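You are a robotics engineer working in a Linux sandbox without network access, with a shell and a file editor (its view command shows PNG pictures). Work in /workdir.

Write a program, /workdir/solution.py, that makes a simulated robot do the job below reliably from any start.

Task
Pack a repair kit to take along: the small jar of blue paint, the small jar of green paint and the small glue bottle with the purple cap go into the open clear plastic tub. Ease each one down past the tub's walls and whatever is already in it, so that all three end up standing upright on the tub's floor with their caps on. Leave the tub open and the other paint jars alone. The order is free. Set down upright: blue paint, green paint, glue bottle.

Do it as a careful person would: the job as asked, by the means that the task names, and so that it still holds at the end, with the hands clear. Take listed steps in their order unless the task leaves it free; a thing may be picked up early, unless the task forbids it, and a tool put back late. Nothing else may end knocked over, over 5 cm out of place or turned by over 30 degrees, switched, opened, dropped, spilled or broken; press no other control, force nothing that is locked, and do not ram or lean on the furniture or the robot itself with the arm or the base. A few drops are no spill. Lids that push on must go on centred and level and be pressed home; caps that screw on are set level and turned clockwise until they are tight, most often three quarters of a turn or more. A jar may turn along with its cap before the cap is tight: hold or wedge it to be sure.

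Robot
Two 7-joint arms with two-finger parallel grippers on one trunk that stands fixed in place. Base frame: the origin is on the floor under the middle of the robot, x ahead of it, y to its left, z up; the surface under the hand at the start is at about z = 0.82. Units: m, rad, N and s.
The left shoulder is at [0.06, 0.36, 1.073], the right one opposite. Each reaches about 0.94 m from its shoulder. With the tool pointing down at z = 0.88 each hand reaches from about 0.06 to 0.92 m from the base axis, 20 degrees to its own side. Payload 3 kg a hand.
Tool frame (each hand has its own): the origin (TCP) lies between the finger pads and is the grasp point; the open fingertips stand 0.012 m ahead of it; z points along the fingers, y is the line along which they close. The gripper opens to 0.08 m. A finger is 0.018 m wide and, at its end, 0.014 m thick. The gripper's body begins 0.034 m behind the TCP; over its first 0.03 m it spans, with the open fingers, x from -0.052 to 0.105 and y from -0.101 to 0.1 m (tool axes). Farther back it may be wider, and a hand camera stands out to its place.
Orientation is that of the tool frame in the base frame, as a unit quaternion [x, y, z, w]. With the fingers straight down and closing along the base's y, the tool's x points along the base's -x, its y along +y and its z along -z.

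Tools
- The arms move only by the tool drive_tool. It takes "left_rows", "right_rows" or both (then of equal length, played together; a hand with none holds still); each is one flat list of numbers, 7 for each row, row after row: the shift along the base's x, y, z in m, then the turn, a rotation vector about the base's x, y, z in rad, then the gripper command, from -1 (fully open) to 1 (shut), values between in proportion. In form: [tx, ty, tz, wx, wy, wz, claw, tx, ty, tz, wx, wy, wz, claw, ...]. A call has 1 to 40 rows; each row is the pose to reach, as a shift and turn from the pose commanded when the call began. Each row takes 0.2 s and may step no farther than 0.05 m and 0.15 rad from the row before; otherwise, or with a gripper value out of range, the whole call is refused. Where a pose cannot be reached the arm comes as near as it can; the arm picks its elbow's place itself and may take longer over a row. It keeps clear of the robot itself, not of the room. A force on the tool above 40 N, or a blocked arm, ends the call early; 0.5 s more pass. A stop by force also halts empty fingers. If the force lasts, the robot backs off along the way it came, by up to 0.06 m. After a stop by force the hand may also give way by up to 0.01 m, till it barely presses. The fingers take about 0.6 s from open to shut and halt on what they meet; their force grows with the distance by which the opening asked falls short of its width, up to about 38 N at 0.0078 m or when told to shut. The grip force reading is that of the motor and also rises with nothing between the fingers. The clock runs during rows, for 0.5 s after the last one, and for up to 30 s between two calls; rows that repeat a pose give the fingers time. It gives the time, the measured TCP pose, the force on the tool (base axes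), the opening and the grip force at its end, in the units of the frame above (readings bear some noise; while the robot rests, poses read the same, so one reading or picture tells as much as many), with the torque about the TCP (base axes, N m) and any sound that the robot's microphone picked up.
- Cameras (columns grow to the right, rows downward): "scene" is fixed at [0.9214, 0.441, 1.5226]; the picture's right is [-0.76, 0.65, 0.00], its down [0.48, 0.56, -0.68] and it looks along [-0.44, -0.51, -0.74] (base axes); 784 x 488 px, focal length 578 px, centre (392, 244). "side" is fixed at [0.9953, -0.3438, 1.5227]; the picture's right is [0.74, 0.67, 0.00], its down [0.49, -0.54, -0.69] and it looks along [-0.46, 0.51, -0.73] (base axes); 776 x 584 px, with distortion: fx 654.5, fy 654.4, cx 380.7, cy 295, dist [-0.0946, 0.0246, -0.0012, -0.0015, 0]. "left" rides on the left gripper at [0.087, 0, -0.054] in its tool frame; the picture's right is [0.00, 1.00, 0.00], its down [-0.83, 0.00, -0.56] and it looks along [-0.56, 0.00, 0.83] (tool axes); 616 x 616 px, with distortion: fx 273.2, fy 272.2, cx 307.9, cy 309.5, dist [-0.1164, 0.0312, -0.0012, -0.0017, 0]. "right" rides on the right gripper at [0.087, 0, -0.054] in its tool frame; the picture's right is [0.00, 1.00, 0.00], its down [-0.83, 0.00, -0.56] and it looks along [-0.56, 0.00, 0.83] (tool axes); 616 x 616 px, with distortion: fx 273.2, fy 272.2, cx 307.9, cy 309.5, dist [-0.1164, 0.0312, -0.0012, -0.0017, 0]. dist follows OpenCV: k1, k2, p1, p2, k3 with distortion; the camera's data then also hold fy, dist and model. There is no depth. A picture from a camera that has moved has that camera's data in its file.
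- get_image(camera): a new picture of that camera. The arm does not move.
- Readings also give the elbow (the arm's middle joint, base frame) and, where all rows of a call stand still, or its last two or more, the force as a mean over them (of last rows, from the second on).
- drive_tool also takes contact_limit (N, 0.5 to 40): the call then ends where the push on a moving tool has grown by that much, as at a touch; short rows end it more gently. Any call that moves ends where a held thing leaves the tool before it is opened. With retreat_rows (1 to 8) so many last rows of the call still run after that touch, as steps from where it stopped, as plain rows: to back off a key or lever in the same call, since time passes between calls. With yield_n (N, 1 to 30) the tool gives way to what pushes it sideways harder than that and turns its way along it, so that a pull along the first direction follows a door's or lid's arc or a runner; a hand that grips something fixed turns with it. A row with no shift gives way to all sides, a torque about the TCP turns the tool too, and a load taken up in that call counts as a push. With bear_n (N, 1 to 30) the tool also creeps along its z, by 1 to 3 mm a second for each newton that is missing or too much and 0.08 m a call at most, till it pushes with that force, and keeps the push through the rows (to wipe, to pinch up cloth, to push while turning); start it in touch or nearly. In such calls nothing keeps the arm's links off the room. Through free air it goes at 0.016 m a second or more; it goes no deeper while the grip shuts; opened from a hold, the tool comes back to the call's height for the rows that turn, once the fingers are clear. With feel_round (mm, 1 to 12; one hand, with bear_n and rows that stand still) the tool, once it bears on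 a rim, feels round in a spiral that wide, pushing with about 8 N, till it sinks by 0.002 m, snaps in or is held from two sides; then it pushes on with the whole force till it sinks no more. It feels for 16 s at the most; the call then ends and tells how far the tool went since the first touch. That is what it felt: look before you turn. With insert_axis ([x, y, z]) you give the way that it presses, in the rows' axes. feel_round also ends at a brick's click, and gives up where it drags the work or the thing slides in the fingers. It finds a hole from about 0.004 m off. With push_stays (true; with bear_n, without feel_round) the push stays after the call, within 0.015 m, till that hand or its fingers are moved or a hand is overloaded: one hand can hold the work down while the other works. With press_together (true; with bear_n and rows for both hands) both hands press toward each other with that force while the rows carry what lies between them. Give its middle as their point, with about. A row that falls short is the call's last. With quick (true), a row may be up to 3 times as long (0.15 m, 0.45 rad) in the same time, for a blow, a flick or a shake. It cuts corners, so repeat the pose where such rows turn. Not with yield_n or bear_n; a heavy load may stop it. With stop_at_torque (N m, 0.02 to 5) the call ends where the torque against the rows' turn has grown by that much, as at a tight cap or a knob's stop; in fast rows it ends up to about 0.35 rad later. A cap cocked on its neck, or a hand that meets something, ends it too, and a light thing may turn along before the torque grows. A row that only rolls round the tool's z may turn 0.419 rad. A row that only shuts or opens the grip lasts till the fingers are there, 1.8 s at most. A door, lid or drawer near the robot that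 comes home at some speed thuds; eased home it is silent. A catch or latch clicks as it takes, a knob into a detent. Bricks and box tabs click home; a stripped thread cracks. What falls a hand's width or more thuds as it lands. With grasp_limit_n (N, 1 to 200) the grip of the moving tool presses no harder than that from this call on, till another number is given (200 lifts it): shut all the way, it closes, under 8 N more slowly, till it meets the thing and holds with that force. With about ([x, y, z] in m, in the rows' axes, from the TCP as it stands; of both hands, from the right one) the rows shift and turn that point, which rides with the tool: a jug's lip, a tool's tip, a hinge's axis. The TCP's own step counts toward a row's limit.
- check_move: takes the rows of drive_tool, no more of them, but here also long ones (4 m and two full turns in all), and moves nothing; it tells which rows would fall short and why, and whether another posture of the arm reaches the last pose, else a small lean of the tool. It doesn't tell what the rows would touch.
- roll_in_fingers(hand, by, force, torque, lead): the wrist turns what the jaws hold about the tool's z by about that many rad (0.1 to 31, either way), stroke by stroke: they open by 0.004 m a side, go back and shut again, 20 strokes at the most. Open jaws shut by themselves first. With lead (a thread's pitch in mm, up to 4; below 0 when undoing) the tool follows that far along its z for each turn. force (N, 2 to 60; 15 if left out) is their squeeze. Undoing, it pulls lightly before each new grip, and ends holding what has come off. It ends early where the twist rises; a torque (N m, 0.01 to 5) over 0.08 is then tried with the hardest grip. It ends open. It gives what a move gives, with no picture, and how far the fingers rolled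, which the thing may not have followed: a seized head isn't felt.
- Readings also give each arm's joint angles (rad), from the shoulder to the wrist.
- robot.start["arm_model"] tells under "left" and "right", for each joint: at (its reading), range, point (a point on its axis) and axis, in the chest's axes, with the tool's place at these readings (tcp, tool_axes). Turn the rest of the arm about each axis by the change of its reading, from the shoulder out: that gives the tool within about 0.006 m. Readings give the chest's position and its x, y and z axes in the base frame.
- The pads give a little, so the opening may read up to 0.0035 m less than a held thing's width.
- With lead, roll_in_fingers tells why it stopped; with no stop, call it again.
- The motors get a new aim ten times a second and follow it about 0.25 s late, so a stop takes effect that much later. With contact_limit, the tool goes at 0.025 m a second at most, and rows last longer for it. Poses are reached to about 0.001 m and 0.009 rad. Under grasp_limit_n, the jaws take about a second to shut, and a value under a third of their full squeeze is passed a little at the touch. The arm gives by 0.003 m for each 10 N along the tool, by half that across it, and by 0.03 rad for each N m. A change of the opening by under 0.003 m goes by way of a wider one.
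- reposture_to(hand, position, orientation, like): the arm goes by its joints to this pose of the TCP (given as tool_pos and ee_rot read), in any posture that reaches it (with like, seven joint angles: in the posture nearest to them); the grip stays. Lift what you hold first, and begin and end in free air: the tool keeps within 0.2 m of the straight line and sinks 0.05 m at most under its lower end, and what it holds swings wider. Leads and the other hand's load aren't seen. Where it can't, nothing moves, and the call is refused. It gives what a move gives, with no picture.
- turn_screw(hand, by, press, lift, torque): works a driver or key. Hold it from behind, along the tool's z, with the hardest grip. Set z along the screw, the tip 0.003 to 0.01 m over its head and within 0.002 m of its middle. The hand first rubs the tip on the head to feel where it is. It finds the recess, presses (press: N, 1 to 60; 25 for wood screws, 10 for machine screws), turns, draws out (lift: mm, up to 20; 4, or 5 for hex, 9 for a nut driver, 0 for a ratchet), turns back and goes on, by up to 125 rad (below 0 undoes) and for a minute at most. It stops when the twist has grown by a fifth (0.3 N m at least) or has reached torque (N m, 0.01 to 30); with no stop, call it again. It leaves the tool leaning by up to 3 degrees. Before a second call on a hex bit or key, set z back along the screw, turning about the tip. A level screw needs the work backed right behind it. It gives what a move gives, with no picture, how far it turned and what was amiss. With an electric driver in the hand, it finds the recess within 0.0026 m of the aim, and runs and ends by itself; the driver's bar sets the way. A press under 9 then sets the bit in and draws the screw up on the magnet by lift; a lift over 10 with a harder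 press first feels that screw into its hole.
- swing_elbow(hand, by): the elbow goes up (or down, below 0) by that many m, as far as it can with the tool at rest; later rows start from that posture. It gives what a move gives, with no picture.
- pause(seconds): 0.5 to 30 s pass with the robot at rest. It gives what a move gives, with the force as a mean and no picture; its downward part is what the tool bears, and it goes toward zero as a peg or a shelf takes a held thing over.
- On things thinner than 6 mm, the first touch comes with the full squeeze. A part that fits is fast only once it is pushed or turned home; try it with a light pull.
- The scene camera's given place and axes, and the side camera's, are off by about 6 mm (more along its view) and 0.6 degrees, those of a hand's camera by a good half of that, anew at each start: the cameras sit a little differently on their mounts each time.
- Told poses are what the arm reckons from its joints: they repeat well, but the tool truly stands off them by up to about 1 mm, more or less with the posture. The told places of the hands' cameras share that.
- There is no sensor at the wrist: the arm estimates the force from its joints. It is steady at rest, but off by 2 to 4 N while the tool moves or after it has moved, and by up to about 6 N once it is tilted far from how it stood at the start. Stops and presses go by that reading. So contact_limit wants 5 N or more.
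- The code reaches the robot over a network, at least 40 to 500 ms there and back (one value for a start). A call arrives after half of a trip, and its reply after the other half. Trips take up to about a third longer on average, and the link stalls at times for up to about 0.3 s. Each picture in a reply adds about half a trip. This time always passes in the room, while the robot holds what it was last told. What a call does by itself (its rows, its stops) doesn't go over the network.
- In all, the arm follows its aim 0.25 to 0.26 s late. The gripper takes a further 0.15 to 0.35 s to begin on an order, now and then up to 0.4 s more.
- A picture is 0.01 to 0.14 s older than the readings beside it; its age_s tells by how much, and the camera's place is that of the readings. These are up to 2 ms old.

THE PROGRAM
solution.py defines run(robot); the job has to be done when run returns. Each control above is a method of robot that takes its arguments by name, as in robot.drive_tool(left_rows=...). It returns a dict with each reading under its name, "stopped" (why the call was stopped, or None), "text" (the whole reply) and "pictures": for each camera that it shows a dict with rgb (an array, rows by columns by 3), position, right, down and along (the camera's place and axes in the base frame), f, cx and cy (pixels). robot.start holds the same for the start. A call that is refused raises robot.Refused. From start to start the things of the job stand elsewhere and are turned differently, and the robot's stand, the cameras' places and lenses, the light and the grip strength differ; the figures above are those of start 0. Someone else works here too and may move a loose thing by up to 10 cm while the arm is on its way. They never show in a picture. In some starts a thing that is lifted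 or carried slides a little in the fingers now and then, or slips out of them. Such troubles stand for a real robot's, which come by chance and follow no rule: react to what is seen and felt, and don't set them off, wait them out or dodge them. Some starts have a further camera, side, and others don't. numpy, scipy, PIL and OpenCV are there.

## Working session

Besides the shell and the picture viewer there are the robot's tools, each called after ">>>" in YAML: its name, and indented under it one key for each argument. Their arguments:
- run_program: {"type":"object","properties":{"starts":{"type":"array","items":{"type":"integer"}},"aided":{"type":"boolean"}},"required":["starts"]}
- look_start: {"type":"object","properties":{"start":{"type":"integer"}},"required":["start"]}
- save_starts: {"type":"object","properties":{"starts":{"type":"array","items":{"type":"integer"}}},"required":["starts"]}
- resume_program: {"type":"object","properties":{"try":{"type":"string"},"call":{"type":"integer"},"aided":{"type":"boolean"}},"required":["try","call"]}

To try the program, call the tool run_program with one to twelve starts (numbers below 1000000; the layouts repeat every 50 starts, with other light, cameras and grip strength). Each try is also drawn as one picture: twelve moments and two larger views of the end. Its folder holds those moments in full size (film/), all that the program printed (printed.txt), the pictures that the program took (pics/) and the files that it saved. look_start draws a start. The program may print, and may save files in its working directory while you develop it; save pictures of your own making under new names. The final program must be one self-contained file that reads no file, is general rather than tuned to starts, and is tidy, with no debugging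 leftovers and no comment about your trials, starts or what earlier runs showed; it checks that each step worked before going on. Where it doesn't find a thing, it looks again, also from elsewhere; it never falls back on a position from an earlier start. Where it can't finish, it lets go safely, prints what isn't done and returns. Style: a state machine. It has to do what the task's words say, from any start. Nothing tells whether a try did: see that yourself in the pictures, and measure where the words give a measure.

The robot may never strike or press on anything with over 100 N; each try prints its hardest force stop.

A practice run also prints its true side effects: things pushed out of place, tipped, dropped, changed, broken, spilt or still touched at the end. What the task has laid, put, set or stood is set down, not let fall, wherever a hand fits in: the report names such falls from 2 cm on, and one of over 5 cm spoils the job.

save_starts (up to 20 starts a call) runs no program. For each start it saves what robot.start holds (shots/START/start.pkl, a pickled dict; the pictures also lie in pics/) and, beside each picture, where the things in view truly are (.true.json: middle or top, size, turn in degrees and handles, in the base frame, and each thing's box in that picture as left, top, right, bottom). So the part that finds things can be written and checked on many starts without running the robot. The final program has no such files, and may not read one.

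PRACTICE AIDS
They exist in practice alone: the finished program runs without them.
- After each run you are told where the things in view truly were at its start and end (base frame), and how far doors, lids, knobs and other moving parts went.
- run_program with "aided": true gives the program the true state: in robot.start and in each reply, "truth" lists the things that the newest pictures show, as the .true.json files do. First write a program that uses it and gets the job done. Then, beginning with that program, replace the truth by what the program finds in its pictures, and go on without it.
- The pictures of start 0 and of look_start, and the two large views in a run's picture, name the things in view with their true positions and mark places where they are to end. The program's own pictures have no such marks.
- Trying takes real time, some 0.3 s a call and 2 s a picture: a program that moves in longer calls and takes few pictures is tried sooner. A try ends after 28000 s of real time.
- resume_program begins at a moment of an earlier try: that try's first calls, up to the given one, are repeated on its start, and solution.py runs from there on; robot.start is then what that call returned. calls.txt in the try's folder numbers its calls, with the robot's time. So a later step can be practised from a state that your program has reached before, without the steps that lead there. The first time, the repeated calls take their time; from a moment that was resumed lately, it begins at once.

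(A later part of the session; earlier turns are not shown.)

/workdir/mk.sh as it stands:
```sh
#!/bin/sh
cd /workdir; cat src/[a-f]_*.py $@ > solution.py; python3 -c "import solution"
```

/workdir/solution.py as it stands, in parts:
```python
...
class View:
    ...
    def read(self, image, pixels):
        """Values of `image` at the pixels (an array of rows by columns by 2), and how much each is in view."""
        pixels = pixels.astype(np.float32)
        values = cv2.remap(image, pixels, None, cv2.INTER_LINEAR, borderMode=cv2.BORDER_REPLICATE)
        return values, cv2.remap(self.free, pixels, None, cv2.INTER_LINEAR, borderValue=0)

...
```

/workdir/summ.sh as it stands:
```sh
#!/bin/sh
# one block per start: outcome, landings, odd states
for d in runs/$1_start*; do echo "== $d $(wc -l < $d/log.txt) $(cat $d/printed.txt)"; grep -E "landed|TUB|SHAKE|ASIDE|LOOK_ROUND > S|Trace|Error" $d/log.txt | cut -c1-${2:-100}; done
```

```bash
cd /workdir && cut -c1-150 runs/042_start814/log.txt | tail -28; ./summ.sh 042 | grep -v "^==" | head
```

```text
97.1 AIM > LOWER #18 cpu0.2 
101.3    stop stopped in row 10 (right hand): the force on the tool changed by as mu [0.7058, 0.0007, 0.8757] [-0.9, 1.4, -0.2] 0.0307
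104.1 LOWER > RELEASE #18 cpu0.0 gap 0.0307 dz 0.2 in hand [ 1.  1. 26.]
105.7 RELEASE > WITHDRAW #18 cpu0.0 
109.8 WITHDRAW > INSPECT #20 cpu0.0 
112.4 INSPECT > PLAN #21 cpu0.3 tub[ 0.707 -0.   ]130 oth[0.759 0.35 ] glu[ 0.761 -0.23 ] blu[0.683 0.031] gre[0.706 0.001]
112.4 PLAN > APPROACH #21 cpu0.2 glue bottle right c0.1 h0.066 open0.040 pick[370.   0.] place[350.  -0.] goal[ 0.733 -0.033  0.824] tilt0
116.8 APPROACH > GRASP #22 cpu0.2 
124.3 GRASP > CARRY #22 cpu0.0 gap 0.0197 dz 0.1 in hand None
129.5 CARRY > AIM #22 cpu0.0 
129.5 AIM > LOWER #23 cpu0.2 
133.7    stop stopped in row 14 (right hand): the force on the tool changed by as mu [0.7334, -0.0328, 0.9042] [-1.1, 0.8, 0.8] 0.0195
137.2    stop stopped in row 4 (right hand): the force on the tool changed by as muc [0.7335, -0.0329, 0.9042] [-1.7, 0.8, 1.1] 0.0195
138.8 LOWER > RELEASE #23 cpu0.0 gap 0.0195 dz 10.7 in hand [ 2.  0. 37.]
140.4 RELEASE > WITHDRAW #23 cpu0.0 
140.4    !moved glue bottle [0.731, -0.032, 0.867] -> [0.731, -0.032, 0.882] yaw -113.0 tilt 4
142.4    !moved glue bottle [0.731, -0.032, 0.881] -> [0.731, -0.032, 0.867] yaw -113.0 tilt 4
144.6 WITHDRAW > SHAKE_OFF #25 cpu0.0 
152.3 SHAKE_OFF > WITHDRAW #25 cpu0.0 
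152.3    !moved glue bottle [0.731, -0.035, 0.867] -> [0.731, -0.035, 0.882] yaw -113.0 tilt 1
154.3    !moved glue bottle [0.731, -0.035, 0.882] -> [0.732, -0.035, 0.867] yaw -113.0 tilt 1
156.5 WITHDRAW > SHAKE_OFF #27 cpu0.0 
164.3 SHAKE_OFF > WITHDRAW #27 cpu0.0 
168.5 WITHDRAW > INSPECT #29 cpu0.0 
170.7 INSPECT > PLAN #30 cpu0.2 tub[ 0.708 -0.001]128 oth[0.759 0.35 ] blu[0.683 0.031] gre[0.705 0.001] glu[ 0.733 -0.036]
170.7 PLAN > FINISH #30 cpu0.0 
175.5 FINISH > END #30 cpu0.0 
175.5 END {'blue paint': ([0.682, 0.033, 0.849], 0), 'green paint': ([0.705, 0.001, 0.849], 0), 'glue bottle': ([0.731, -0.036, 0.866], 0), 'other pai
All three stand in the tub.
The green paint has slipped out of the fingers.
All three stand in the tub.
144.6 WITHDRAW > SHAKE_OFF #25 cpu0.0 
152.3 SHAKE_OFF > WITHDRAW #25 cpu0.0 
156.5 WITHDRAW > SHAKE_OFF #27 cpu0.0 
164.3 SHAKE_OFF > WITHDRAW #27 cpu0.0 
The green paint has slipped out of the fingers.
The green paint has slipped out of the fingers.
All three stand in the tub.
```

>>> run_program:
  starts: [820,821,823,824,826,827,829,850,851,869,872,878]
  aided: true

```text
start 820: the program ran to its end; ended at 126 s after 71 calls; force stops 0; side effects: none; picture: runs/043_start820/film.png
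truly, at the start (base frame, m): slate blue paint pot middle [0.8, 0.2, 0.845], turned -90.0 degrees; carry box top [0.7, 0.01, 0.824], turned -96.0 degrees; moss green paint pot middle [0.8, -0.18, 0.845], turned -90.0 degrees; super glue bottle middle [0.76, -0.28, 0.862], turned -90.0 degrees; super glue cap middle [0.76, -0.28, 0.892], turned -90.0 degrees; moss green pot lid middle [0.8, -0.18, 0.868], turned -90.0 degrees; storage tub middle [0.7, 0.01, 0.85], turned -96.0 degrees; slate blue pot lid middle [0.8, 0.2, 0.868], turned -90.0 degrees; yellow ochre pot lid middle [0.76, 0.3, 0.868], turned -90.0 degrees; lid middle [0.78, -0.55, 0.833], turned -90.0 degrees; pigment dish middle [0.95, -0.29, 0.826], turned -90.0 degrees; yellow ochre paint pot middle [0.76, 0.3, 0.845], turned -90.0 degrees
truly, at the end (base frame, m): slate blue paint pot middle [0.697, 0.011, 0.849], turned -99.0 degrees; carry box top [0.699, 0.01, 0.824], turned -96.0 degrees; moss green paint pot middle [0.703, 0.051, 0.849], turned -25.0 degrees; super glue bottle middle [0.693, -0.033, 0.866], turned -50.0 degrees; yellow ochre pot lid middle [0.76, 0.3, 0.868], turned -90.0 degrees; lid middle [0.78, -0.55, 0.833], turned -90.0 degrees; yellow ochre paint pot middle [0.76, 0.3, 0.845], turned -90.0 degrees
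All three stand in the tub.

start 821: the program ran to its end; ended at 131 s after 73 calls; force stops 0; side effects: none; picture: runs/043_start821/film.png
truly, at the start (base frame, m): slate blue paint pot middle [0.8, 0.25, 0.845], turned -90.0 degrees; carry box top [0.709, -0.019, 0.824], turned -6.0 degrees; moss green paint pot middle [0.8, -0.13, 0.845], turned -90.0 degrees; super glue bottle middle [0.76, -0.23, 0.862], turned -90.0 degrees; yellow ochre pot lid middle [0.76, 0.35, 0.868], turned -90.0 degrees; slate blue pot lid middle [0.8, 0.25, 0.868], turned -90.0 degrees; yellow ochre paint pot middle [0.76, 0.35, 0.845], turned -90.0 degrees; super glue cap middle [0.76, -0.23, 0.892], turned -90.0 degrees; storage tub middle [0.709, -0.019, 0.85], turned -6.0 degrees; moss green pot lid middle [0.8, -0.13, 0.868], turned -90.0 degrees
truly, at the end (base frame, m): slate blue paint pot middle [0.71, -0.02, 0.849], turned -129.0 degrees; carry box top [0.709, -0.019, 0.824], turned -6.0 degrees; moss green paint pot middle [0.75, -0.023, 0.849], turned -110.0 degrees; super glue bottle middle [0.667, -0.016, 0.866], turned -68.0 degrees; yellow ochre pot lid middle [0.76, 0.35, 0.868], turned -90.0 degrees; lid middle [0.78, -0.5, 0.833], turned -90.0 degrees; yellow ochre paint pot middle [0.76, 0.35, 0.845], turned -90.0 degrees
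truly, parts that move: primer spray button slides from 0 (shut) to 3 (open) mm: -0 at the start, -0 to -0 on the way, -0 at the end
All three stand in the tub.

start 823: the program ran to its end; ended at 126 s after 71 calls; force stops 0; side effects: none; picture: runs/043_start823/film.png
truly, at the start (base frame, m): slate blue paint pot middle [0.75, 0.25, 0.845], turned -90.0 degrees; carry box top [0.756, 0.122, 0.824], turned -95.0 degrees; moss green paint pot middle [0.75, -0.13, 0.845], turned -90.0 degrees; super glue bottle middle [0.71, -0.23, 0.862], turned -90.0 degrees; super glue cap middle [0.71, -0.23, 0.892], turned -90.0 degrees; slate blue pot lid middle [0.75, 0.25, 0.868], turned -90.0 degrees; yellow ochre pot lid middle [0.71, 0.35, 0.868], turned -90.0 degrees; moss green pot lid middle [0.75, -0.13, 0.868], turned -90.0 degrees; yellow ochre paint pot middle [0.71, 0.35, 0.845], turned -90.0 degrees; storage tub middle [0.756, 0.122, 0.85], turned -95.0 degrees; lid middle [0.73, -0.5, 0.833], turned -90.0 degrees
truly, at the end (base frame, m): slate blue paint pot middle [0.755, 0.123, 0.849], turned -50.0 degrees; carry box top [0.756, 0.122, 0.824], turned -95.0 degrees; moss green paint pot middle [0.759, 0.165, 0.849], turned -140.0 degrees; super glue bottle middle [0.753, 0.079, 0.866], turned -69.0 degrees; yellow ochre pot lid middle [0.71, 0.35, 0.868], turned -90.0 degrees; lid middle [0.73, -0.5, 0.833], turned -90.0 degrees; yellow ochre paint pot middle [0.71, 0.35, 0.845], turned -90.0 degrees
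All three stand in the tub.

start 824: the program ran to its end; ended at 133 s after 71 calls; force stops 0; side effects: none; picture: runs/043_start824/film.png
truly, at the start (base frame, m): slate blue paint pot middle [0.75, 0.3, 0.845], turned -90.0 degrees; carry box top [0.654, 0.162, 0.824], turned 18.0 degrees; moss green paint pot middle [0.75, -0.08, 0.845], turned -90.0 degrees; super glue bottle middle [0.71, -0.18, 0.862], turned -90.0 degrees; yellow ochre pot lid middle [0.71, 0.4, 0.868], turned -90.0 degrees; yellow ochre paint pot middle [0.71, 0.4, 0.845], turned -90.0 degrees; slate blue pot lid middle [0.75, 0.3, 0.868], turned -90.0 degrees; super glue cap middle [0.71, -0.18, 0.892], turned -90.0 degrees; storage tub middle [0.654, 0.162, 0.85], turned 18.0 degrees; moss green pot lid middle [0.75, -0.08, 0.868], turned -90.0 degrees; lid middle [0.73, -0.45, 0.833], turned -90.0 degrees; rusty model barrier middle [0.9, 0.56, 0.829], turned -90.0 degrees
truly, at the end (base frame, m): slate blue paint pot middle [0.654, 0.162, 0.849], turned -120.0 degrees; carry box top [0.654, 0.162, 0.824], turned 18.0 degrees; moss green paint pot middle [0.612, 0.149, 0.849], turned -90.0 degrees; super glue bottle middle [0.692, 0.173, 0.866], turned -70.0 degrees; yellow ochre pot lid middle [0.71, 0.4, 0.868], turned -90.0 degrees; yellow ochre paint pot middle [0.71, 0.4, 0.845], turned -90.0 degrees; lid middle [0.73, -0.45, 0.833], turned -90.0 degrees; moss green pot lid middle [0.612, 0.149, 0.872], turned -90.0 degrees; slate blue pot lid middle [0.654, 0.162, 0.872], turned -120.0 degrees; super glue cap middle [0.692, 0.173, 0.896], turned -70.0 degrees; storage tub middle [0.654, 0.162, 0.85], turned 18.0 degrees
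truly, parts that move: primer spray button slides from 0 (shut) to 3 (open) mm: -0 at the start, -0 to -0 on the way, -0 at the end
All three stand in the tub.

start 826: the program ran to its end; ended at 145 s after 71 calls; force stops 0; side effects: none; picture: runs/043_start826/film.png
truly, at the start (base frame, m): slate blue paint pot middle [0.8, 0.25, 0.845], turned -90.0 degrees; carry box top [0.781, 0.105, 0.824], turned 19.0 degrees; moss green paint pot middle [0.8, -0.13, 0.845], turned -90.0 degrees; super glue bottle middle [0.76, -0.23, 0.862], turned -90.0 degrees; super glue cap middle [0.76, -0.23, 0.892], turned -90.0 degrees; moss green pot lid middle [0.8, -0.13, 0.868], turned -90.0 degrees; yellow ochre pot lid middle [0.76, 0.35, 0.868], turned -90.0 degrees; slate blue pot lid middle [0.8, 0.25, 0.868], turned -90.0 degrees; storage tub middle [0.781, 0.105, 0.85], turned 19.0 degrees; yellow ochre paint pot middle [0.76, 0.35, 0.845], turned -90.0 degrees
truly, at the end (base frame, m): slate blue paint pot middle [0.82, 0.118, 0.849], turned -60.0 degrees; carry box top [0.781, 0.105, 0.824], turned 19.0 degrees; moss green paint pot middle [0.741, 0.092, 0.849], turned -90.0 degrees; super glue bottle middle [0.781, 0.104, 0.866], turned -70.0 degrees; yellow ochre pot lid middle [0.76, 0.35, 0.868], turned -90.0 degrees; lid middle [0.78, -0.5, 0.833], turned -90.0 degrees; yellow ochre paint pot middle [0.76, 0.35, 0.845], turned -90.0 degrees
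truly, parts that move: primer spray button slides from 0 (shut) to 3 (open) mm: -0 at the start, -0 to -0 on the way, -0 at the end
All three stand in the tub.

start 827: the program ran to its end; ended at 143 s after 71 calls; force stops 0; side effects: none; picture: runs/043_start827/film.png
truly, at the start (base frame, m): slate blue paint pot middle [0.75, 0.25, 0.845], turned -90.0 degrees; carry box top [0.763, 0.012, 0.824], turned 22.0 degrees; moss green paint pot middle [0.75, -0.13, 0.845], turned -90.0 degrees; super glue bottle middle [0.71, -0.23, 0.862], turned -90.0 degrees; super glue cap middle [0.71, -0.23, 0.892], turned -90.0 degrees; moss green pot lid middle [0.75, -0.13, 0.868], turned -90.0 degrees; storage tub middle [0.763, 0.012, 0.85], turned 22.0 degrees; slate blue pot lid middle [0.75, 0.25, 0.868], turned -90.0 degrees; pigment dish middle [0.9, -0.24, 0.826], turned -90.0 degrees; yellow ochre pot lid middle [0.71, 0.35, 0.868], turned -90.0 degrees; lid middle [0.73, -0.5, 0.833], turned -90.0 degrees; yellow ochre paint pot middle [0.71, 0.35, 0.845], turned -90.0 degrees
truly, at the end (base frame, m): slate blue paint pot middle [0.762, 0.012, 0.849], turned -110.0 degrees; carry box top [0.763, 0.012, 0.824], turned 22.0 degrees; moss green paint pot middle [0.723, -0.003, 0.849], turned -89.0 degrees; super glue bottle middle [0.802, 0.025, 0.866], turned -70.0 degrees; yellow ochre pot lid middle [0.71, 0.35, 0.868], turned -90.0 degrees; lid middle [0.73, -0.5, 0.833], turned -90.0 degrees; yellow ochre paint pot middle [0.71, 0.35, 0.845], turned -90.0 degrees
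truly, parts that move: primer spray button slides from 0 (shut) to 3 (open) mm: -0 at the start, -0 to -0 on the way, -0 at the end
All three stand in the tub.

start 829: the program ran to its end; ended at 147 s after 72 calls; force stops 0; side effects: none; picture: runs/043_start829/film.png
truly, at the start (base frame, m): slate blue paint pot middle [0.8, 0.25, 0.845], turned -90.0 degrees; carry box top [0.798, -0.006, 0.824], turned 46.0 degrees; moss green paint pot middle [0.8, -0.13, 0.845], turned -90.0 degrees; super glue bottle middle [0.76, -0.23, 0.862], turned -90.0 degrees; slate blue pot lid middle [0.8, 0.25, 0.868], turned -90.0 degrees; yellow ochre pot lid middle [0.76, 0.35, 0.868], turned -90.0 degrees; yellow ochre paint pot middle [0.76, 0.35, 0.845], turned -90.0 degrees; super glue cap middle [0.76, -0.23, 0.892], turned -90.0 degrees; storage tub middle [0.798, -0.006, 0.85], turned 46.0 degrees; moss green pot lid middle [0.8, -0.13, 0.868], turned -90.0 degrees
truly, at the end (base frame, m): slate blue paint pot middle [0.794, -0.007, 0.849], turned -111.0 degrees; carry box top [0.797, -0.006, 0.824], turned 45.0 degrees; moss green paint pot middle [0.766, -0.035, 0.849], turned 0.0 degrees; super glue bottle middle [0.826, 0.023, 0.866], turned -80.0 degrees; yellow ochre pot lid middle [0.76, 0.35, 0.868], turned -90.0 degrees; lid middle [0.78, -0.5, 0.833], turned -90.0 degrees; yellow ochre paint pot middle [0.76, 0.35, 0.845], turned -90.0 degrees
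truly, parts that move: primer spray button slides from 0 (shut) to 3 (open) mm: -0 at the start, -0 to -0 on the way, -0 at the end
All three stand in the tub.

start 850: the program ran to its end; ended at 336 s after 143 calls; force stops 0; side effects: none; picture: runs/043_start850/film.png
truly, at the start (base frame, m): slate blue paint pot middle [0.7, 0.25, 0.845], turned -90.0 degrees; carry box top [0.668, 0.1, 0.824], turned -78.0 degrees; moss green paint pot middle [0.7, -0.13, 0.845], turned -90.0 degrees; super glue bottle middle [0.66, -0.23, 0.862], turned -90.0 degrees; yellow ochre pot lid middle [0.66, 0.35, 0.868], turned -90.0 degrees; super glue cap middle [0.66, -0.23, 0.892], turned -90.0 degrees; yellow ochre paint pot middle [0.66, 0.35, 0.845], turned -90.0 degrees; slate blue pot lid middle [0.7, 0.25, 0.868], turned -90.0 degrees; moss green pot lid middle [0.7, -0.13, 0.868], turned -90.0 degrees; storage tub middle [0.668, 0.1, 0.85], turned -78.0 degrees; pigment dish middle [0.85, -0.24, 0.826], turned -90.0 degrees; lid middle [0.68, -0.5, 0.833], turned -90.0 degrees; brown paint dish middle [0.94, -0.24, 0.826], turned -90.0 degrees; primer spray button middle [0.88, -0.535, 0.972], slid to -0.0 (shut 0.0, open 0.003); scouring sponge middle [0.88, -0.43, 0.836]; red paint brush middle [0.93, -0.31, 0.825], turned 0.0 degrees
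truly, at the end (base frame, m): slate blue paint pot middle [0.659, 0.141, 0.849], turned -130.0 degrees; carry box top [0.668, 0.1, 0.824], turned -78.0 degrees; moss green paint pot middle [0.667, 0.098, 0.849], turned 117.0 degrees; super glue bottle middle [0.676, 0.057, 0.866], turned -41.0 degrees; yellow ochre pot lid middle [0.66, 0.35, 0.868], turned -90.0 degrees; lid middle [0.68, -0.5, 0.833], turned -90.0 degrees; yellow ochre paint pot middle [0.66, 0.35, 0.845], turned -90.0 degrees; primer spray button middle [0.88, -0.535, 0.972], slid to -0.0 (shut 0.0, open 0.003); slate blue pot lid middle [0.659, 0.141, 0.872], turned -130.0 degrees
truly, parts that move: primer spray button slides from 0 (shut) to 3 (open) mm: -0 at the start, -0 to -0 on the way, -0 at the end
The green paint has slipped out of the fingers.
The green paint has slipped out of the fingers.
All three stand in the tub.

start 851: the program ran to its end; ended at 347 s after 185 calls; force stops 0; side effects: none; picture: runs/043_start851/film.png
truly, at the start (base frame, m): slate blue paint pot middle [0.8, 0.25, 0.845], turned -90.0 degrees; carry box top [0.701, 0.102, 0.824], turned -6.0 degrees; moss green paint pot middle [0.8, -0.13, 0.845], turned -90.0 degrees; super glue bottle middle [0.76, -0.23, 0.862], turned -90.0 degrees; super glue cap middle [0.76, -0.23, 0.892], turned -90.0 degrees; moss green pot lid middle [0.8, -0.13, 0.868], turned -90.0 degrees; yellow ochre pot lid middle [0.76, 0.35, 0.868], turned -90.0 degrees; yellow ochre paint pot middle [0.76, 0.35, 0.845], turned -90.0 degrees; slate blue pot lid middle [0.8, 0.25, 0.868], turned -90.0 degrees; storage tub middle [0.701, 0.102, 0.85], turned -6.0 degrees; lid middle [0.78, -0.5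, 0.833], turned -90.0 degrees
truly, at the end (base frame, m): slate blue paint pot middle [0.743, 0.099, 0.849], turned -90.0 degrees; carry box top [0.701, 0.102, 0.824], turned -5.0 degrees; moss green paint pot middle [0.661, 0.106, 0.849], turned 113.0 degrees; super glue bottle middle [0.701, 0.103, 0.866], turned -79.0 degrees; yellow ochre pot lid middle [0.76, 0.35, 0.868], turned -90.0 degrees; lid middle [0.78, -0.5, 0.833], turned -90.0 degrees; yellow ochre paint pot middle [0.76, 0.35, 0.845], turned -90.0 degrees
truly, parts that move: primer spray button slides from 0 (shut) to 3 (open) mm: -0 at the start, -0 to -0 on the way, -0 at the end
The green paint has slipped out of the fingers.
The green paint has slipped out of the fingers.
All three stand in the tub.

start 869: the program ran to its end; ended at 136 s after 71 calls; force stops 0; side effects: none; picture: runs/043_start869/film.png
truly, at the start (base frame, m): slate blue paint pot middle [0.8, 0.2, 0.845], turned -90.0 degrees; carry box top [0.759, 0.053, 0.824], turned -156.0 degrees; moss green paint pot middle [0.8, -0.18, 0.845], turned -90.0 degrees; super glue bottle middle [0.76, -0.28, 0.862], turned -90.0 degrees; yellow ochre pot lid middle [0.76, 0.3, 0.868], turned -90.0 degrees; super glue cap middle [0.76, -0.28, 0.892], turned -90.0 degrees; slate blue pot lid middle [0.8, 0.2, 0.868], turned -90.0 degrees; yellow ochre paint pot middle [0.76, 0.3, 0.845], turned -90.0 degrees; moss green pot lid middle [0.8, -0.18, 0.868], turned -90.0 degrees; storage tub middle [0.759, 0.053, 0.85], turned -156.0 degrees; pigment dish middle [0.95, -0.29, 0.826], turned -90.0 degrees; lid middle [0.78, -0.55, 0.833], turned -90.0 degrees; rusty model barrier middle [0.95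, 0.46, 0.829], turned -90.0 degrees
truly, at the end (base frame, m): slate blue paint pot middle [0.759, 0.054, 0.849], turned -100.0 degrees; carry box top [0.759, 0.053, 0.824], turned -156.0 degrees; moss green paint pot middle [0.721, 0.037, 0.849], turned -80.0 degrees; super glue bottle middle [0.798, 0.071, 0.866], turned -60.0 degrees; yellow ochre pot lid middle [0.76, 0.3, 0.868], turned -90.0 degrees; lid middle [0.78, -0.55, 0.833], turned -90.0 degrees; yellow ochre paint pot middle [0.76, 0.3, 0.845], turned -90.0 degrees
truly, parts that move: primer spray button slides from 0 (shut) to 3 (open) mm: -0 at the start, -0 to -0 on the way, -0 at the end
All three stand in the tub.

start 872: the program ran to its end; ended at 145 s after 71 calls; force stops 0; side effects: none; picture: runs/043_start872/film.png
truly, at the start (base frame, m): slate blue paint pot middle [0.7, 0.25, 0.845], turned -90.0 degrees; carry box top [0.721, 0.073, 0.824], turned -110.0 degrees; moss green paint pot middle [0.7, -0.13, 0.845], turned -90.0 degrees; super glue bottle middle [0.66, -0.23, 0.862], turned -90.0 degrees; super glue cap middle [0.66, -0.23, 0.892], turned -90.0 degrees; yellow ochre pot lid middle [0.66, 0.35, 0.868], turned -90.0 degrees; slate blue pot lid middle [0.7, 0.25, 0.868], turned -90.0 degrees; yellow ochre paint pot middle [0.66, 0.35, 0.845], turned -90.0 degrees; moss green pot lid middle [0.7, -0.13, 0.868], turned -90.0 degrees; storage tub middle [0.721, 0.073, 0.85], turned -110.0 degrees; pigment dish middle [0.85, -0.24, 0.826], turned -90.0 degrees; rusty model barrier middle [0.85, 0.51, 0.829], turned -90.0 degrees; lid middle [0.68, -0.5, 0.833], turned -90.0 degrees; pencil middle [0.94, 0.315, 0.824], turned 2.0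 degrees; brown paint dish middle [0.94, -0.24, 0.826], turned -90.0 degrees; primer spray button middle [0.88, -0.535, 0.972], slid to -0.0 (shut 0.0, open 0.003)
truly, at the end (base frame, m): slate blue paint pot middle [0.717, 0.074, 0.849], turned -101.0 degrees; carry box top [0.719, 0.073, 0.824], turned -111.0 degrees; moss green paint pot middle [0.703, 0.035, 0.849], turned -41.0 degrees; super glue bottle middle [0.733, 0.112, 0.866], turned -60.0 degrees; yellow ochre pot lid middle [0.66, 0.35, 0.868], turned -90.0 degrees; lid middle [0.68, -0.5, 0.833], turned -90.0 degrees; yellow ochre paint pot middle [0.66, 0.35, 0.845], turned -90.0 degrees; primer spray button middle [0.88, -0.535, 0.972], slid to -0.0 (shut 0.0, open 0.003)
truly, parts that move: primer spray button slides from 0 (shut) to 3 (open) mm: -0 at the start, -0 to -0 on the way, -0 at the end
All three stand in the tub.

start 878: the program ran to its end; ended at 142 s after 71 calls; force stops 0; side effects: none; picture: runs/043_start878/film.png
truly, at the start (base frame, m): slate blue paint pot middle [0.75, 0.25, 0.845], turned -90.0 degrees; carry box top [0.697, 0.064, 0.824], turned 33.0 degrees; moss green paint pot middle [0.75, -0.13, 0.845], turned -90.0 degrees; super glue bottle middle [0.71, -0.23, 0.862], turned -90.0 degrees; super glue cap middle [0.71, -0.23, 0.892], turned -90.0 degrees; moss green pot lid middle [0.75, -0.13, 0.868], turned -90.0 degrees; slate blue pot lid middle [0.75, 0.25, 0.868], turned -90.0 degrees; yellow ochre pot lid middle [0.71, 0.35, 0.868], turned -90.0 degrees; storage tub middle [0.697, 0.064, 0.85], turned 33.0 degrees; yellow ochre paint pot middle [0.71, 0.35, 0.845], turned -90.0 degrees
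truly, at the end (base frame, m): slate blue paint pot middle [0.735, 0.087, 0.849], turned -50.0 degrees; carry box top [0.697, 0.064, 0.824], turned 32.0 degrees; moss green paint pot middle [0.699, 0.065, 0.849], turned -119.0 degrees; super glue bottle middle [0.661, 0.043, 0.866], turned -71.0 degrees; yellow ochre pot lid middle [0.71, 0.35, 0.868], turned -90.0 degrees; lid middle [0.73, -0.5, 0.833], turned -90.0 degrees; yellow ochre paint pot middle [0.71, 0.35, 0.845], turned -90.0 degrees
truly, parts that move: primer spray button slides from 0 (shut) to 3 (open) mm: -0 at the start, -0 to -0 on the way, -0 at the end
All three stand in the tub.
```

```bash
cd /workdir && ./mk.sh && md5sum solution.py && wc -l solution.py && awk 'length>120' solution.py | wc -l; echo "-- file/IO/debug words:"; grep -n -i -E "open\(|pickle|truth|np\.load|imread|imwrite|savez|json|os\.|sys\.|sleep|TODO|debug|trial|harness|start [0-9]" solution.py; echo "-- prints:"; grep -n "print(" solution.py; echo "-- comments:"; grep -n "#" solution.py | cut -c1-150; python3 - <<'EOF'
import ast,re
src=open('/workdir/solution.py').read(); t=ast.parse(src)
names=set()
for n in ast.walk(t):
    if isinstance(n,(ast.FunctionDef,ast.ClassDef)): names.add(n.name)
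for n in t.body:
    if isinstance(n,ast.Assign):
        for x in ast.walk(n):
            if isinstance(x,ast.Name) and isinstance(x.ctx,ast.Store): names.add(x.id)
    if isinstance(n,(ast.Import,ast.ImportFrom)):
        names|={a.asname or a.name for a in n.names}
print("used once:",[k for k in sorted(names) if len(re.findall(r'\b'+k+r'\b',src))<2 and 'State.'+k.upper() not in src])
EOF
cp solution.py old/solution_final.py; rm -rf old/src_v9; cp -r src old/src_v9
```

```text
832ff3d1c5a63e87c379bf14fd2cf48d  solution.py
1867 solution.py
0
-- file/IO/debug words:
1036:def packing_transfers(reaches, scene, todo):
1038:    grasps = [grasp_options(reaches, scene.without(thing), thing) if thing.upright else [] for thing in todo]
1039:    grasps[1:] = [own + later_grasps(thing.shape) for own, thing in zip(grasps[1:], todo[1:])]
1042:        rest, found = scene.without(todo[k]), []
1044:            goal = Thing(todo[k].name, scene.tub.to_base(slot, FLOOR_Z), UP)
1045:            options = transfers(reaches, rest, todo[k], grasps[k], goal)
1046:            if options and k + 1 < len(todo):
1052:    return (ways(scene, 0, SLOTS, np.inf) or (len(todo) < 3 and ways(scene, 0, SPARE_SLOTS, np.inf))
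1104:def next_transfers(reaches, scene, todo, later):
1106:    for thing in todo:
1109:            others = [other for other in (*todo, *later) if other is not thing and other.name in KIT]
1511:        todo = [thing for thing in map(scene.named, KIT) if thing and thing not in inside]
1512:        return packed, [thing for thing in inside if thing not in packed], todo
1650:        _, fallen, todo = self.sorted_things()
1656:        if strayed and all(thing.upright for thing in todo) and self.take_on_tub(slidings(reaches, scene, self.home)):
1658:        if self.take_on(next_transfers(reaches, scene, todo, [])):
1660:        if self.failed and todo:
1663:        if self.take_on_tub(clearings(reaches, scene, todo)):
1671:        packed, fallen, todo = self.sorted_things()
1672:        if (self.take_on(next_transfers(reaches, scene, fallen, todo))
1677:        if self.take_on(room_making_transfers(reaches, scene, todo)):
-- prints:
1440:            print(f"The robot refused a call: {refusal}")
1547:            print(f"The {thing.name} has slipped out of the fingers.")
1862:        print("Not set down upright in the tub: " + ", ".join(undone) if undone else "All three stand in the tub.")
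-- comments:
23:BENCH_AREA = ((0.50, 1.04), (-0.55, 0.60))      # the part of the bench that is searched
27:RIM_OUTER = (0.0805, 0.0447, 0.024)             # half length, half width, corner radius
42:    parts: tuple        # the cap and the body's coloured band as they show: from, to, radius
43:    tones: tuple        # how these two look
152:# ---------------------------------------------------------------- cameras
345:# ---------------------------------------------------------------- finding the things and the tub
347:ODD_POSE_HANDICAP = 0.06        # by so much any other pose has to fit better than a standing or lying one
349:FAINT_OUTLINE = 0.37            # enough for a wanted thing in front of the clutter at the bench's back
718:# ---------------------------------------------------------------- hand geometry and planning
726:ELBOW_ROOM = 0.12               # that a hand needs round the tub to tip it
777:# The gripper's body, the box on one side of it, the camera on the other, and the two sides of the wrist.
930:    height: float       # of the pads' middle along the thing
931:    width: float        # of the thing between the pads
932:    opening: float      # of the fingers on their way round it
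933:    foot: np.ndarray    # of the thing, in the tool frame
934:    axis: np.ndarray    # of the thing, in the tool frame
1136:# ---------------------------------------------------------------- moving the tub, to get at what has fallen
1139:# Grips on a long wall: the place along it, and the hand's turn from the tub's own and its lean.
1142:# The tub's tip in degrees, how far its lip is drawn back, and its height over the bench.
1239:# ---------------------------------------------------------------- motion
1367:# ---------------------------------------------------------------- the job
1369:# Poses of the left hand (x, y, z, yaw and lean in degrees) for pictures of the bench; the right hand mirrors them.
1385:WALL_GAPS = (0.002, 0.011)      # what the fingers read with the tub's wall between them
1423:        self.home = None            # where the tub stood before a hand first moved it
1425:        self.set_down = set()       # names of the things that a hand has set down in the tub
1426:        self.failed = []            # grasps that came to nothing
1427:        self.surveys = 0            # since a thing was last picked up
1445:    # ---- knowing the scene
1533:    # ---- the thing in the hand
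1603:    # ---- states
used once: []
```

>>> run_program:
  starts: [30,31,32,33,34,35,36,37,38,39]

```text
start 30: the program ran to its end; ended at 146 s after 71 calls; force stops 0; side effects: none; picture: runs/044_start30/film.png
truly, at the start (base frame, m): slate blue paint pot middle [0.75, 0.3, 0.845], turned -90.0 degrees; carry box top [0.669, 0.152, 0.824], turned 157.0 degrees; moss green paint pot middle [0.75, -0.08, 0.845], turned -90.0 degrees; super glue bottle middle [0.71, -0.18, 0.862], turned -90.0 degrees; super glue cap middle [0.71, -0.18, 0.892], turned -90.0 degrees; storage tub middle [0.669, 0.152, 0.85], turned 157.0 degrees; moss green pot lid middle [0.75, -0.08, 0.868], turned -90.0 degrees; slate blue pot lid middle [0.75, 0.3, 0.868], turned -90.0 degrees; yellow ochre pot lid middle [0.71, 0.4, 0.868], turned -90.0 degrees; yellow ochre paint pot middle [0.71, 0.4, 0.845], turned -90.0 degrees
truly, at the end (base frame, m): slate blue paint pot middle [0.707, 0.135, 0.849], turned -110.0 degrees; carry box top [0.669, 0.152, 0.824], turned 157.0 degrees; moss green paint pot middle [0.668, 0.152, 0.849], turned -100.0 degrees; super glue bottle middle [0.629, 0.168, 0.866], turned -89.0 degrees; yellow ochre pot lid middle [0.71, 0.4, 0.868], turned -90.0 degrees; yellow ochre paint pot middle [0.71, 0.4, 0.845], turned -90.0 degrees; lid middle [0.73, -0.45, 0.833], turned -90.0 degrees; super glue cap middle [0.629, 0.168, 0.896], turned -89.0 degrees; moss green pot lid middle [0.668, 0.152, 0.872], turned -100.0 degrees
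truly, parts that move: primer spray button slides from 0 (shut) to 3 (open) mm: -0 at the start, -0 to -0 on the way, -0 at the end
All three stand in the tub.

start 31: the program ran to its end; ended at 132 s after 72 calls; force stops 0; side effects: none; picture: runs/044_start31/film.png
truly, at the start (base frame, m): slate blue paint pot middle [0.75, 0.3, 0.845], turned -90.0 degrees; carry box top [0.653, 0.009, 0.824], turned -95.0 degrees; moss green paint pot middle [0.75, -0.08, 0.845], turned -90.0 degrees; super glue bottle middle [0.71, -0.18, 0.862], turned -90.0 degrees; super glue cap middle [0.71, -0.18, 0.892], turned -90.0 degrees; moss green pot lid middle [0.75, -0.08, 0.868], turned -90.0 degrees; storage tub middle [0.653, 0.009, 0.85], turned -95.0 degrees; slate blue pot lid middle [0.75, 0.3, 0.868], turned -90.0 degrees; yellow ochre pot lid middle [0.71, 0.4, 0.868], turned -90.0 degrees; yellow ochre paint pot middle [0.71, 0.4, 0.845], turned -90.0 degrees
truly, at the end (base frame, m): slate blue paint pot middle [0.651, 0.009, 0.849], turned -120.0 degrees; carry box top [0.653, 0.009, 0.824], turned -95.0 degrees; moss green paint pot middle [0.656, 0.05, 0.849], turned -30.0 degrees; super glue bottle middle [0.649, -0.033, 0.866], turned -58.0 degrees; yellow ochre pot lid middle [0.71, 0.4, 0.868], turned -90.0 degrees; yellow ochre paint pot middle [0.71, 0.4, 0.845], turned -90.0 degrees; lid middle [0.73, -0.45, 0.833], turned -90.0 degrees
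All three stand in the tub.

start 32: the program ran to its end; ended at 126 s after 71 calls; force stops 0; side effects: none; picture: runs/044_start32/film.png
truly, at the start (base frame, m): slate blue paint pot middle [0.7, 0.3, 0.845], turned -90.0 degrees; carry box top [0.631, 0.145, 0.824], turned -72.0 degrees; moss green paint pot middle [0.7, -0.08, 0.845], turned -90.0 degrees; super glue bottle middle [0.66, -0.18, 0.862], turned -90.0 degrees; super glue cap middle [0.66, -0.18, 0.892], turned -90.0 degrees; moss green pot lid middle [0.7, -0.08, 0.868], turned -90.0 degrees; lid middle [0.68, -0.45, 0.833], turned -90.0 degrees; slate blue pot lid middle [0.7, 0.3, 0.868], turned -90.0 degrees; pigment dish middle [0.85, -0.19, 0.826], turned -90.0 degrees; storage tub middle [0.631, 0.145, 0.85], turned -72.0 degrees; yellow ochre pot lid middle [0.66, 0.4, 0.868], turned -90.0 degrees; primer spray button middle [0.88, -0.485, 0.972], slid to -0.0 (shut 0.0, open 0.003); yellow ochre paint pot middle [0.66, 0.4, 0.845], turned -90.0 degrees; scouring sponge middle [0.88, -0.38, 0.836]; brown paint dish middle [0.94, -0.19, 0.826], turned -90.0 degrees; primer can middle [0.88, -0.485, 0.891], turned -90.0 degrees
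truly, at the end (base frame, m): slate blue paint pot middle [0.62, 0.185, 0.849], turned -160.0 degrees; carry box top [0.631, 0.145, 0.824], turned -72.0 degrees; moss green paint pot middle [0.633, 0.145, 0.849], turned -50.0 degrees; super glue bottle middle [0.642, 0.105, 0.866], turned -40.0 degrees; yellow ochre pot lid middle [0.66, 0.4, 0.868], turned -90.0 degrees; yellow ochre paint pot middle [0.66, 0.4, 0.845], turned -90.0 degrees; lid middle [0.68, -0.45, 0.833], turned -90.0 degrees; slate blue pot lid middle [0.62, 0.185, 0.872], turned -160.0 degrees; moss green pot lid middle [0.633, 0.145, 0.872], turned -50.0 degrees; primer spray button middle [0.88, -0.485, 0.972], slid to -0.0 (shut 0.0, open 0.003); storage tub middle [0.631, 0.145, 0.85], turned -72.0 degrees
truly, parts that move: primer spray button slides from 0 (shut) to 3 (open) mm: -0 at the start, -0 to -0 on the way, -0 at the end
All three stand in the tub.

start 33: the program ran to its end; ended at 144 s after 72 calls; force stops 0; side effects: none; picture: runs/044_start33/film.png
truly, at the start (base frame, m): slate blue paint pot middle [0.75, 0.2, 0.845], turned -90.0 degrees; carry box top [0.743, -0.034, 0.824], turned 88.0 degrees; moss green paint pot middle [0.75, -0.18, 0.845], turned -90.0 degrees; super glue bottle middle [0.71, -0.28, 0.862], turned -90.0 degrees; super glue cap middle [0.71, -0.28, 0.892], turned -90.0 degrees; moss green pot lid middle [0.75, -0.18, 0.868], turned -90.0 degrees; storage tub middle [0.743, -0.034, 0.85], turned 88.0 degrees; yellow ochre pot lid middle [0.71, 0.3, 0.868], turned -90.0 degrees; slate blue pot lid middle [0.75, 0.2, 0.868], turned -90.0 degrees; yellow ochre paint pot middle [0.71, 0.3, 0.845], turned -90.0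 degrees; pigment dish middle [0.9, -0.29, 0.826], turned -90.0 degrees; lid middle [0.73, -0.55, 0.833], turned -90.0 degrees; brown paint dish middle [0.99, -0.29, 0.826], turned -90.0 degrees; scouring sponge middle [0.93, -0.48, 0.836]
truly, at the end (base frame, m): slate blue paint pot middle [0.746, 0.008, 0.849], turned -141.0 degrees; carry box top [0.744, -0.033, 0.824], turned 88.0 degrees; moss green paint pot middle [0.742, -0.034, 0.849], turned -60.0 degrees; super glue bottle middle [0.742, -0.076, 0.866], turned -50.0 degrees; lid middle [0.73, -0.55, 0.833], turned -90.0 degrees; yellow ochre pot lid middle [0.71, 0.3, 0.868], turned -90.0 degrees; yellow ochre paint pot middle [0.71, 0.3, 0.845], turned -90.0 degrees
truly, parts that move: primer spray button slides from 0 (shut) to 3 (open) mm: -0 at the start, -0 to -0 on the way, -0 at the end
All three stand in the tub.

start 34: the program ran to its end; ended at 128 s after 71 calls; force stops 0; side effects: none; picture: runs/044_start34/film.png
truly, at the start (base frame, m): slate blue paint pot middle [0.75, 0.2, 0.845], turned -90.0 degrees; carry box top [0.69, 0.078, 0.824], turned 113.0 degrees; moss green paint pot middle [0.75, -0.18, 0.845], turned -90.0 degrees; super glue bottle middle [0.71, -0.28, 0.862], turned -90.0 degrees; super glue cap middle [0.71, -0.28, 0.892], turned -90.0 degrees; moss green pot lid middle [0.75, -0.18, 0.868], turned -90.0 degrees; yellow ochre pot lid middle [0.71, 0.3, 0.868], turned -90.0 degrees; yellow ochre paint pot middle [0.71, 0.3, 0.845], turned -90.0 degrees; slate blue pot lid middle [0.75, 0.2, 0.868], turned -90.0 degrees; storage tub middle [0.69, 0.078, 0.85], turned 113.0 degrees; pigment dish middle [0.9, -0.29, 0.826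], turned -90.0 degrees
truly, at the end (base frame, m): slate blue paint pot middle [0.674, 0.117, 0.849], turned -140.0 degrees; carry box top [0.69, 0.078, 0.824], turned 113.0 degrees; moss green paint pot middle [0.69, 0.076, 0.849], turned -30.0 degrees; super glue bottle middle [0.706, 0.038, 0.866], turned -10.0 degrees; lid middle [0.73, -0.55, 0.833], turned -90.0 degrees; yellow ochre pot lid middle [0.71, 0.3, 0.868], turned -90.0 degrees; yellow ochre paint pot middle [0.71, 0.3, 0.845], turned -90.0 degrees
All three stand in the tub.

start 35: the program ran to its end; ended at 236 s after 127 calls; force stops 0; side effects: none; picture: runs/044_start35/film.png
truly, at the start (base frame, m): slate blue paint pot middle [0.75, 0.25, 0.845], turned -90.0 degrees; carry box top [0.703, 0.099, 0.824], turned 78.0 degrees; moss green paint pot middle [0.75, -0.13, 0.845], turned -90.0 degrees; super glue bottle middle [0.71, -0.23, 0.862], turned -90.0 degrees; super glue cap middle [0.71, -0.23, 0.892], turned -90.0 degrees; yellow ochre pot lid middle [0.71, 0.35, 0.868], turned -90.0 degrees; slate blue pot lid middle [0.75, 0.25, 0.868], turned -90.0 degrees; storage tub middle [0.703, 0.099, 0.85], turned 78.0 degrees; yellow ochre paint pot middle [0.71, 0.35, 0.845], turned -90.0 degrees; moss green pot lid middle [0.75, -0.13, 0.868], turned -90.0 degrees
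truly, at the end (base frame, m): slate blue paint pot middle [0.703, 0.099, 0.849], turned -41.0 degrees; carry box top [0.703, 0.099, 0.824], turned 78.0 degrees; moss green paint pot middle [0.692, 0.058, 0.849], turned -30.0 degrees; super glue bottle middle [0.711, 0.14, 0.866], turned -60.0 degrees; yellow ochre pot lid middle [0.71, 0.35, 0.868], turned -90.0 degrees; lid middle [0.73, -0.5, 0.833], turned -90.0 degrees; yellow ochre paint pot middle [0.71, 0.35, 0.845], turned -90.0 degrees
truly, parts that move: primer spray button slides from 0 (shut) to 3 (open) mm: -0 at the start, -0 to -0 on the way, -0 at the end
The blue paint has slipped out of the fingers.
All three stand in the tub.

start 36: the program ran to its end; ended at 379 s after 179 calls; force stops 0; side effects: none; picture: runs/044_start36/film.png
truly, at the start (base frame, m): slate blue paint pot middle [0.8, 0.3, 0.845], turned -90.0 degrees; carry box top [0.84, 0.123, 0.824], turned -111.0 degrees; moss green paint pot middle [0.8, -0.08, 0.845], turned -90.0 degrees; super glue bottle middle [0.76, -0.18, 0.862], turned -90.0 degrees; super glue cap middle [0.76, -0.18, 0.892], turned -90.0 degrees; moss green pot lid middle [0.8, -0.08, 0.868], turned -90.0 degrees; yellow ochre pot lid middle [0.76, 0.4, 0.868], turned -90.0 degrees; slate blue pot lid middle [0.8, 0.3, 0.868], turned -90.0 degrees; yellow ochre paint pot middle [0.76, 0.4, 0.845], turned -90.0 degrees; storage tub middle [0.84, 0.123, 0.85], turned -111.0 degrees
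truly, at the end (base frame, m): slate blue paint pot middle [0.841, 0.162, 0.849], turned -109.0 degrees; carry box top [0.84, 0.161, 0.824], turned -110.0 degrees; moss green paint pot middle [0.852, 0.199, 0.849], turned 118.0 degrees; super glue bottle middle [0.826, 0.122, 0.866], turned -79.0 degrees; yellow ochre pot lid middle [0.76, 0.4, 0.868], turned -90.0 degrees; yellow ochre paint pot middle [0.76, 0.4, 0.845], turned -90.0 degrees; lid middle [0.78, -0.45, 0.833], turned -90.0 degrees
truly, parts that move: primer spray button slides from 0 (shut) to 3 (open) mm: -0 at the start, -0 to -0 on the way, -0 at the end
The blue paint has slipped out of the fingers.
The green paint has slipped out of the fingers.
All three stand in the tub.

start 37: the program ran to its end; ended at 147 s after 71 calls; force stops 0; side effects: none; picture: runs/044_start37/film.png
truly, at the start (base frame, m): slate blue paint pot middle [0.8, 0.2, 0.845], turned -90.0 degrees; carry box top [0.777, 0.038, 0.824], turned -51.0 degrees; moss green paint pot middle [0.8, -0.18, 0.845], turned -90.0 degrees; super glue bottle middle [0.76, -0.28, 0.862], turned -90.0 degrees; yellow ochre pot lid middle [0.76, 0.3, 0.868], turned -90.0 degrees; super glue cap middle [0.76, -0.28, 0.892], turned -90.0 degrees; slate blue pot lid middle [0.8, 0.2, 0.868], turned -90.0 degrees; yellow ochre paint pot middle [0.76, 0.3, 0.845], turned -90.0 degrees; storage tub middle [0.777, 0.038, 0.85], turned -51.0 degrees; moss green pot lid middle [0.8, -0.18, 0.868], turned -90.0 degrees
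truly, at the end (base frame, m): slate blue paint pot middle [0.751, 0.07, 0.849], turned -130.0 degrees; carry box top [0.777, 0.038, 0.824], turned -51.0 degrees; moss green paint pot middle [0.778, 0.038, 0.849], turned -119.0 degrees; super glue bottle middle [0.802, 0.004, 0.866], turned -110.0 degrees; yellow ochre pot lid middle [0.76, 0.3, 0.868], turned -90.0 degrees; lid middle [0.78, -0.55, 0.833], turned -90.0 degrees; yellow ochre paint pot middle [0.76, 0.3, 0.845], turned -90.0 degrees
All three stand in the tub.

start 38: the program ran to its end; ended at 127 s after 72 calls; force stops 0; side effects: none; picture: runs/044_start38/film.png
truly, at the start (base frame, m): slate blue paint pot middle [0.8, 0.25, 0.845], turned -90.0 degrees; carry box top [0.735, -0.015, 0.824], turned 18.0 degrees; moss green paint pot middle [0.8, -0.13, 0.845], turned -90.0 degrees; super glue bottle middle [0.76, -0.23, 0.862], turned -90.0 degrees; super glue cap middle [0.76, -0.23, 0.892], turned -90.0 degrees; yellow ochre pot lid middle [0.76, 0.35, 0.868], turned -90.0 degrees; slate blue pot lid middle [0.8, 0.25, 0.868], turned -90.0 degrees; yellow ochre paint pot middle [0.76, 0.35, 0.845], turned -90.0 degrees; moss green pot lid middle [0.8, -0.13, 0.868], turned -90.0 degrees; storage tub middle [0.735, -0.015, 0.85], turned 18.0 degrees; lid middle [0.78, -0.5, 0.833], turned -90.0 degrees
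truly, at the end (base frame, m): slate blue paint pot middle [0.735, -0.014, 0.849], turned -110.0 degrees; carry box top [0.735, -0.015, 0.824], turned 18.0 degrees; moss green paint pot middle [0.774, -0.001, 0.849], turned -90.0 degrees; super glue bottle middle [0.694, -0.028, 0.866], turned -70.0 degrees; yellow ochre pot lid middle [0.76, 0.35, 0.868], turned -90.0 degrees; lid middle [0.78, -0.5, 0.833], turned -90.0 degrees; yellow ochre paint pot middle [0.76, 0.35, 0.845], turned -90.0 degrees
truly, parts that move: primer spray button slides from 0 (shut) to 3 (open) mm: -0 at the start, -0 to -0 on the way, -0 at the end
All three stand in the tub.

start 39: the program ran to its end; ended at 136 s after 72 calls; force stops 0; side effects: none; picture: runs/044_start39/film.png
truly, at the start (base frame, m): slate blue paint pot middle [0.8, 0.25, 0.845], turned -90.0 degrees; carry box top [0.765, -0.016, 0.824], turned -18.0 degrees; moss green paint pot middle [0.8, -0.13, 0.845], turned -90.0 degrees; super glue bottle middle [0.76, -0.23, 0.862], turned -90.0 degrees; slate blue pot lid middle [0.8, 0.25, 0.868], turned -90.0 degrees; yellow ochre pot lid middle [0.76, 0.35, 0.868], turned -90.0 degrees; super glue cap middle [0.76, -0.23, 0.892], turned -90.0 degrees; yellow ochre paint pot middle [0.76, 0.35, 0.845], turned -90.0 degrees; storage tub middle [0.765, -0.016, 0.85], turned -18.0 degrees; moss green pot lid middle [0.8, -0.13, 0.868], turned -90.0 degrees; lid middle [0.78, -0.5, 0.833], turned -90.0 degrees
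truly, at the end (base frame, m): slate blue paint pot middle [0.724, -0.003, 0.849], turned -100.0 degrees; carry box top [0.765, -0.016, 0.824], turned -18.0 degrees; moss green paint pot middle [0.764, -0.017, 0.849], turned -90.0 degrees; super glue bottle middle [0.804, -0.03, 0.866], turned -80.0 degrees; yellow ochre pot lid middle [0.76, 0.35, 0.868], turned -90.0 degrees; lid middle [0.78, -0.5, 0.833], turned -90.0 degrees; yellow ochre paint pot middle [0.76, 0.35, 0.845], turned -90.0 degrees
All three stand in the tub.
```

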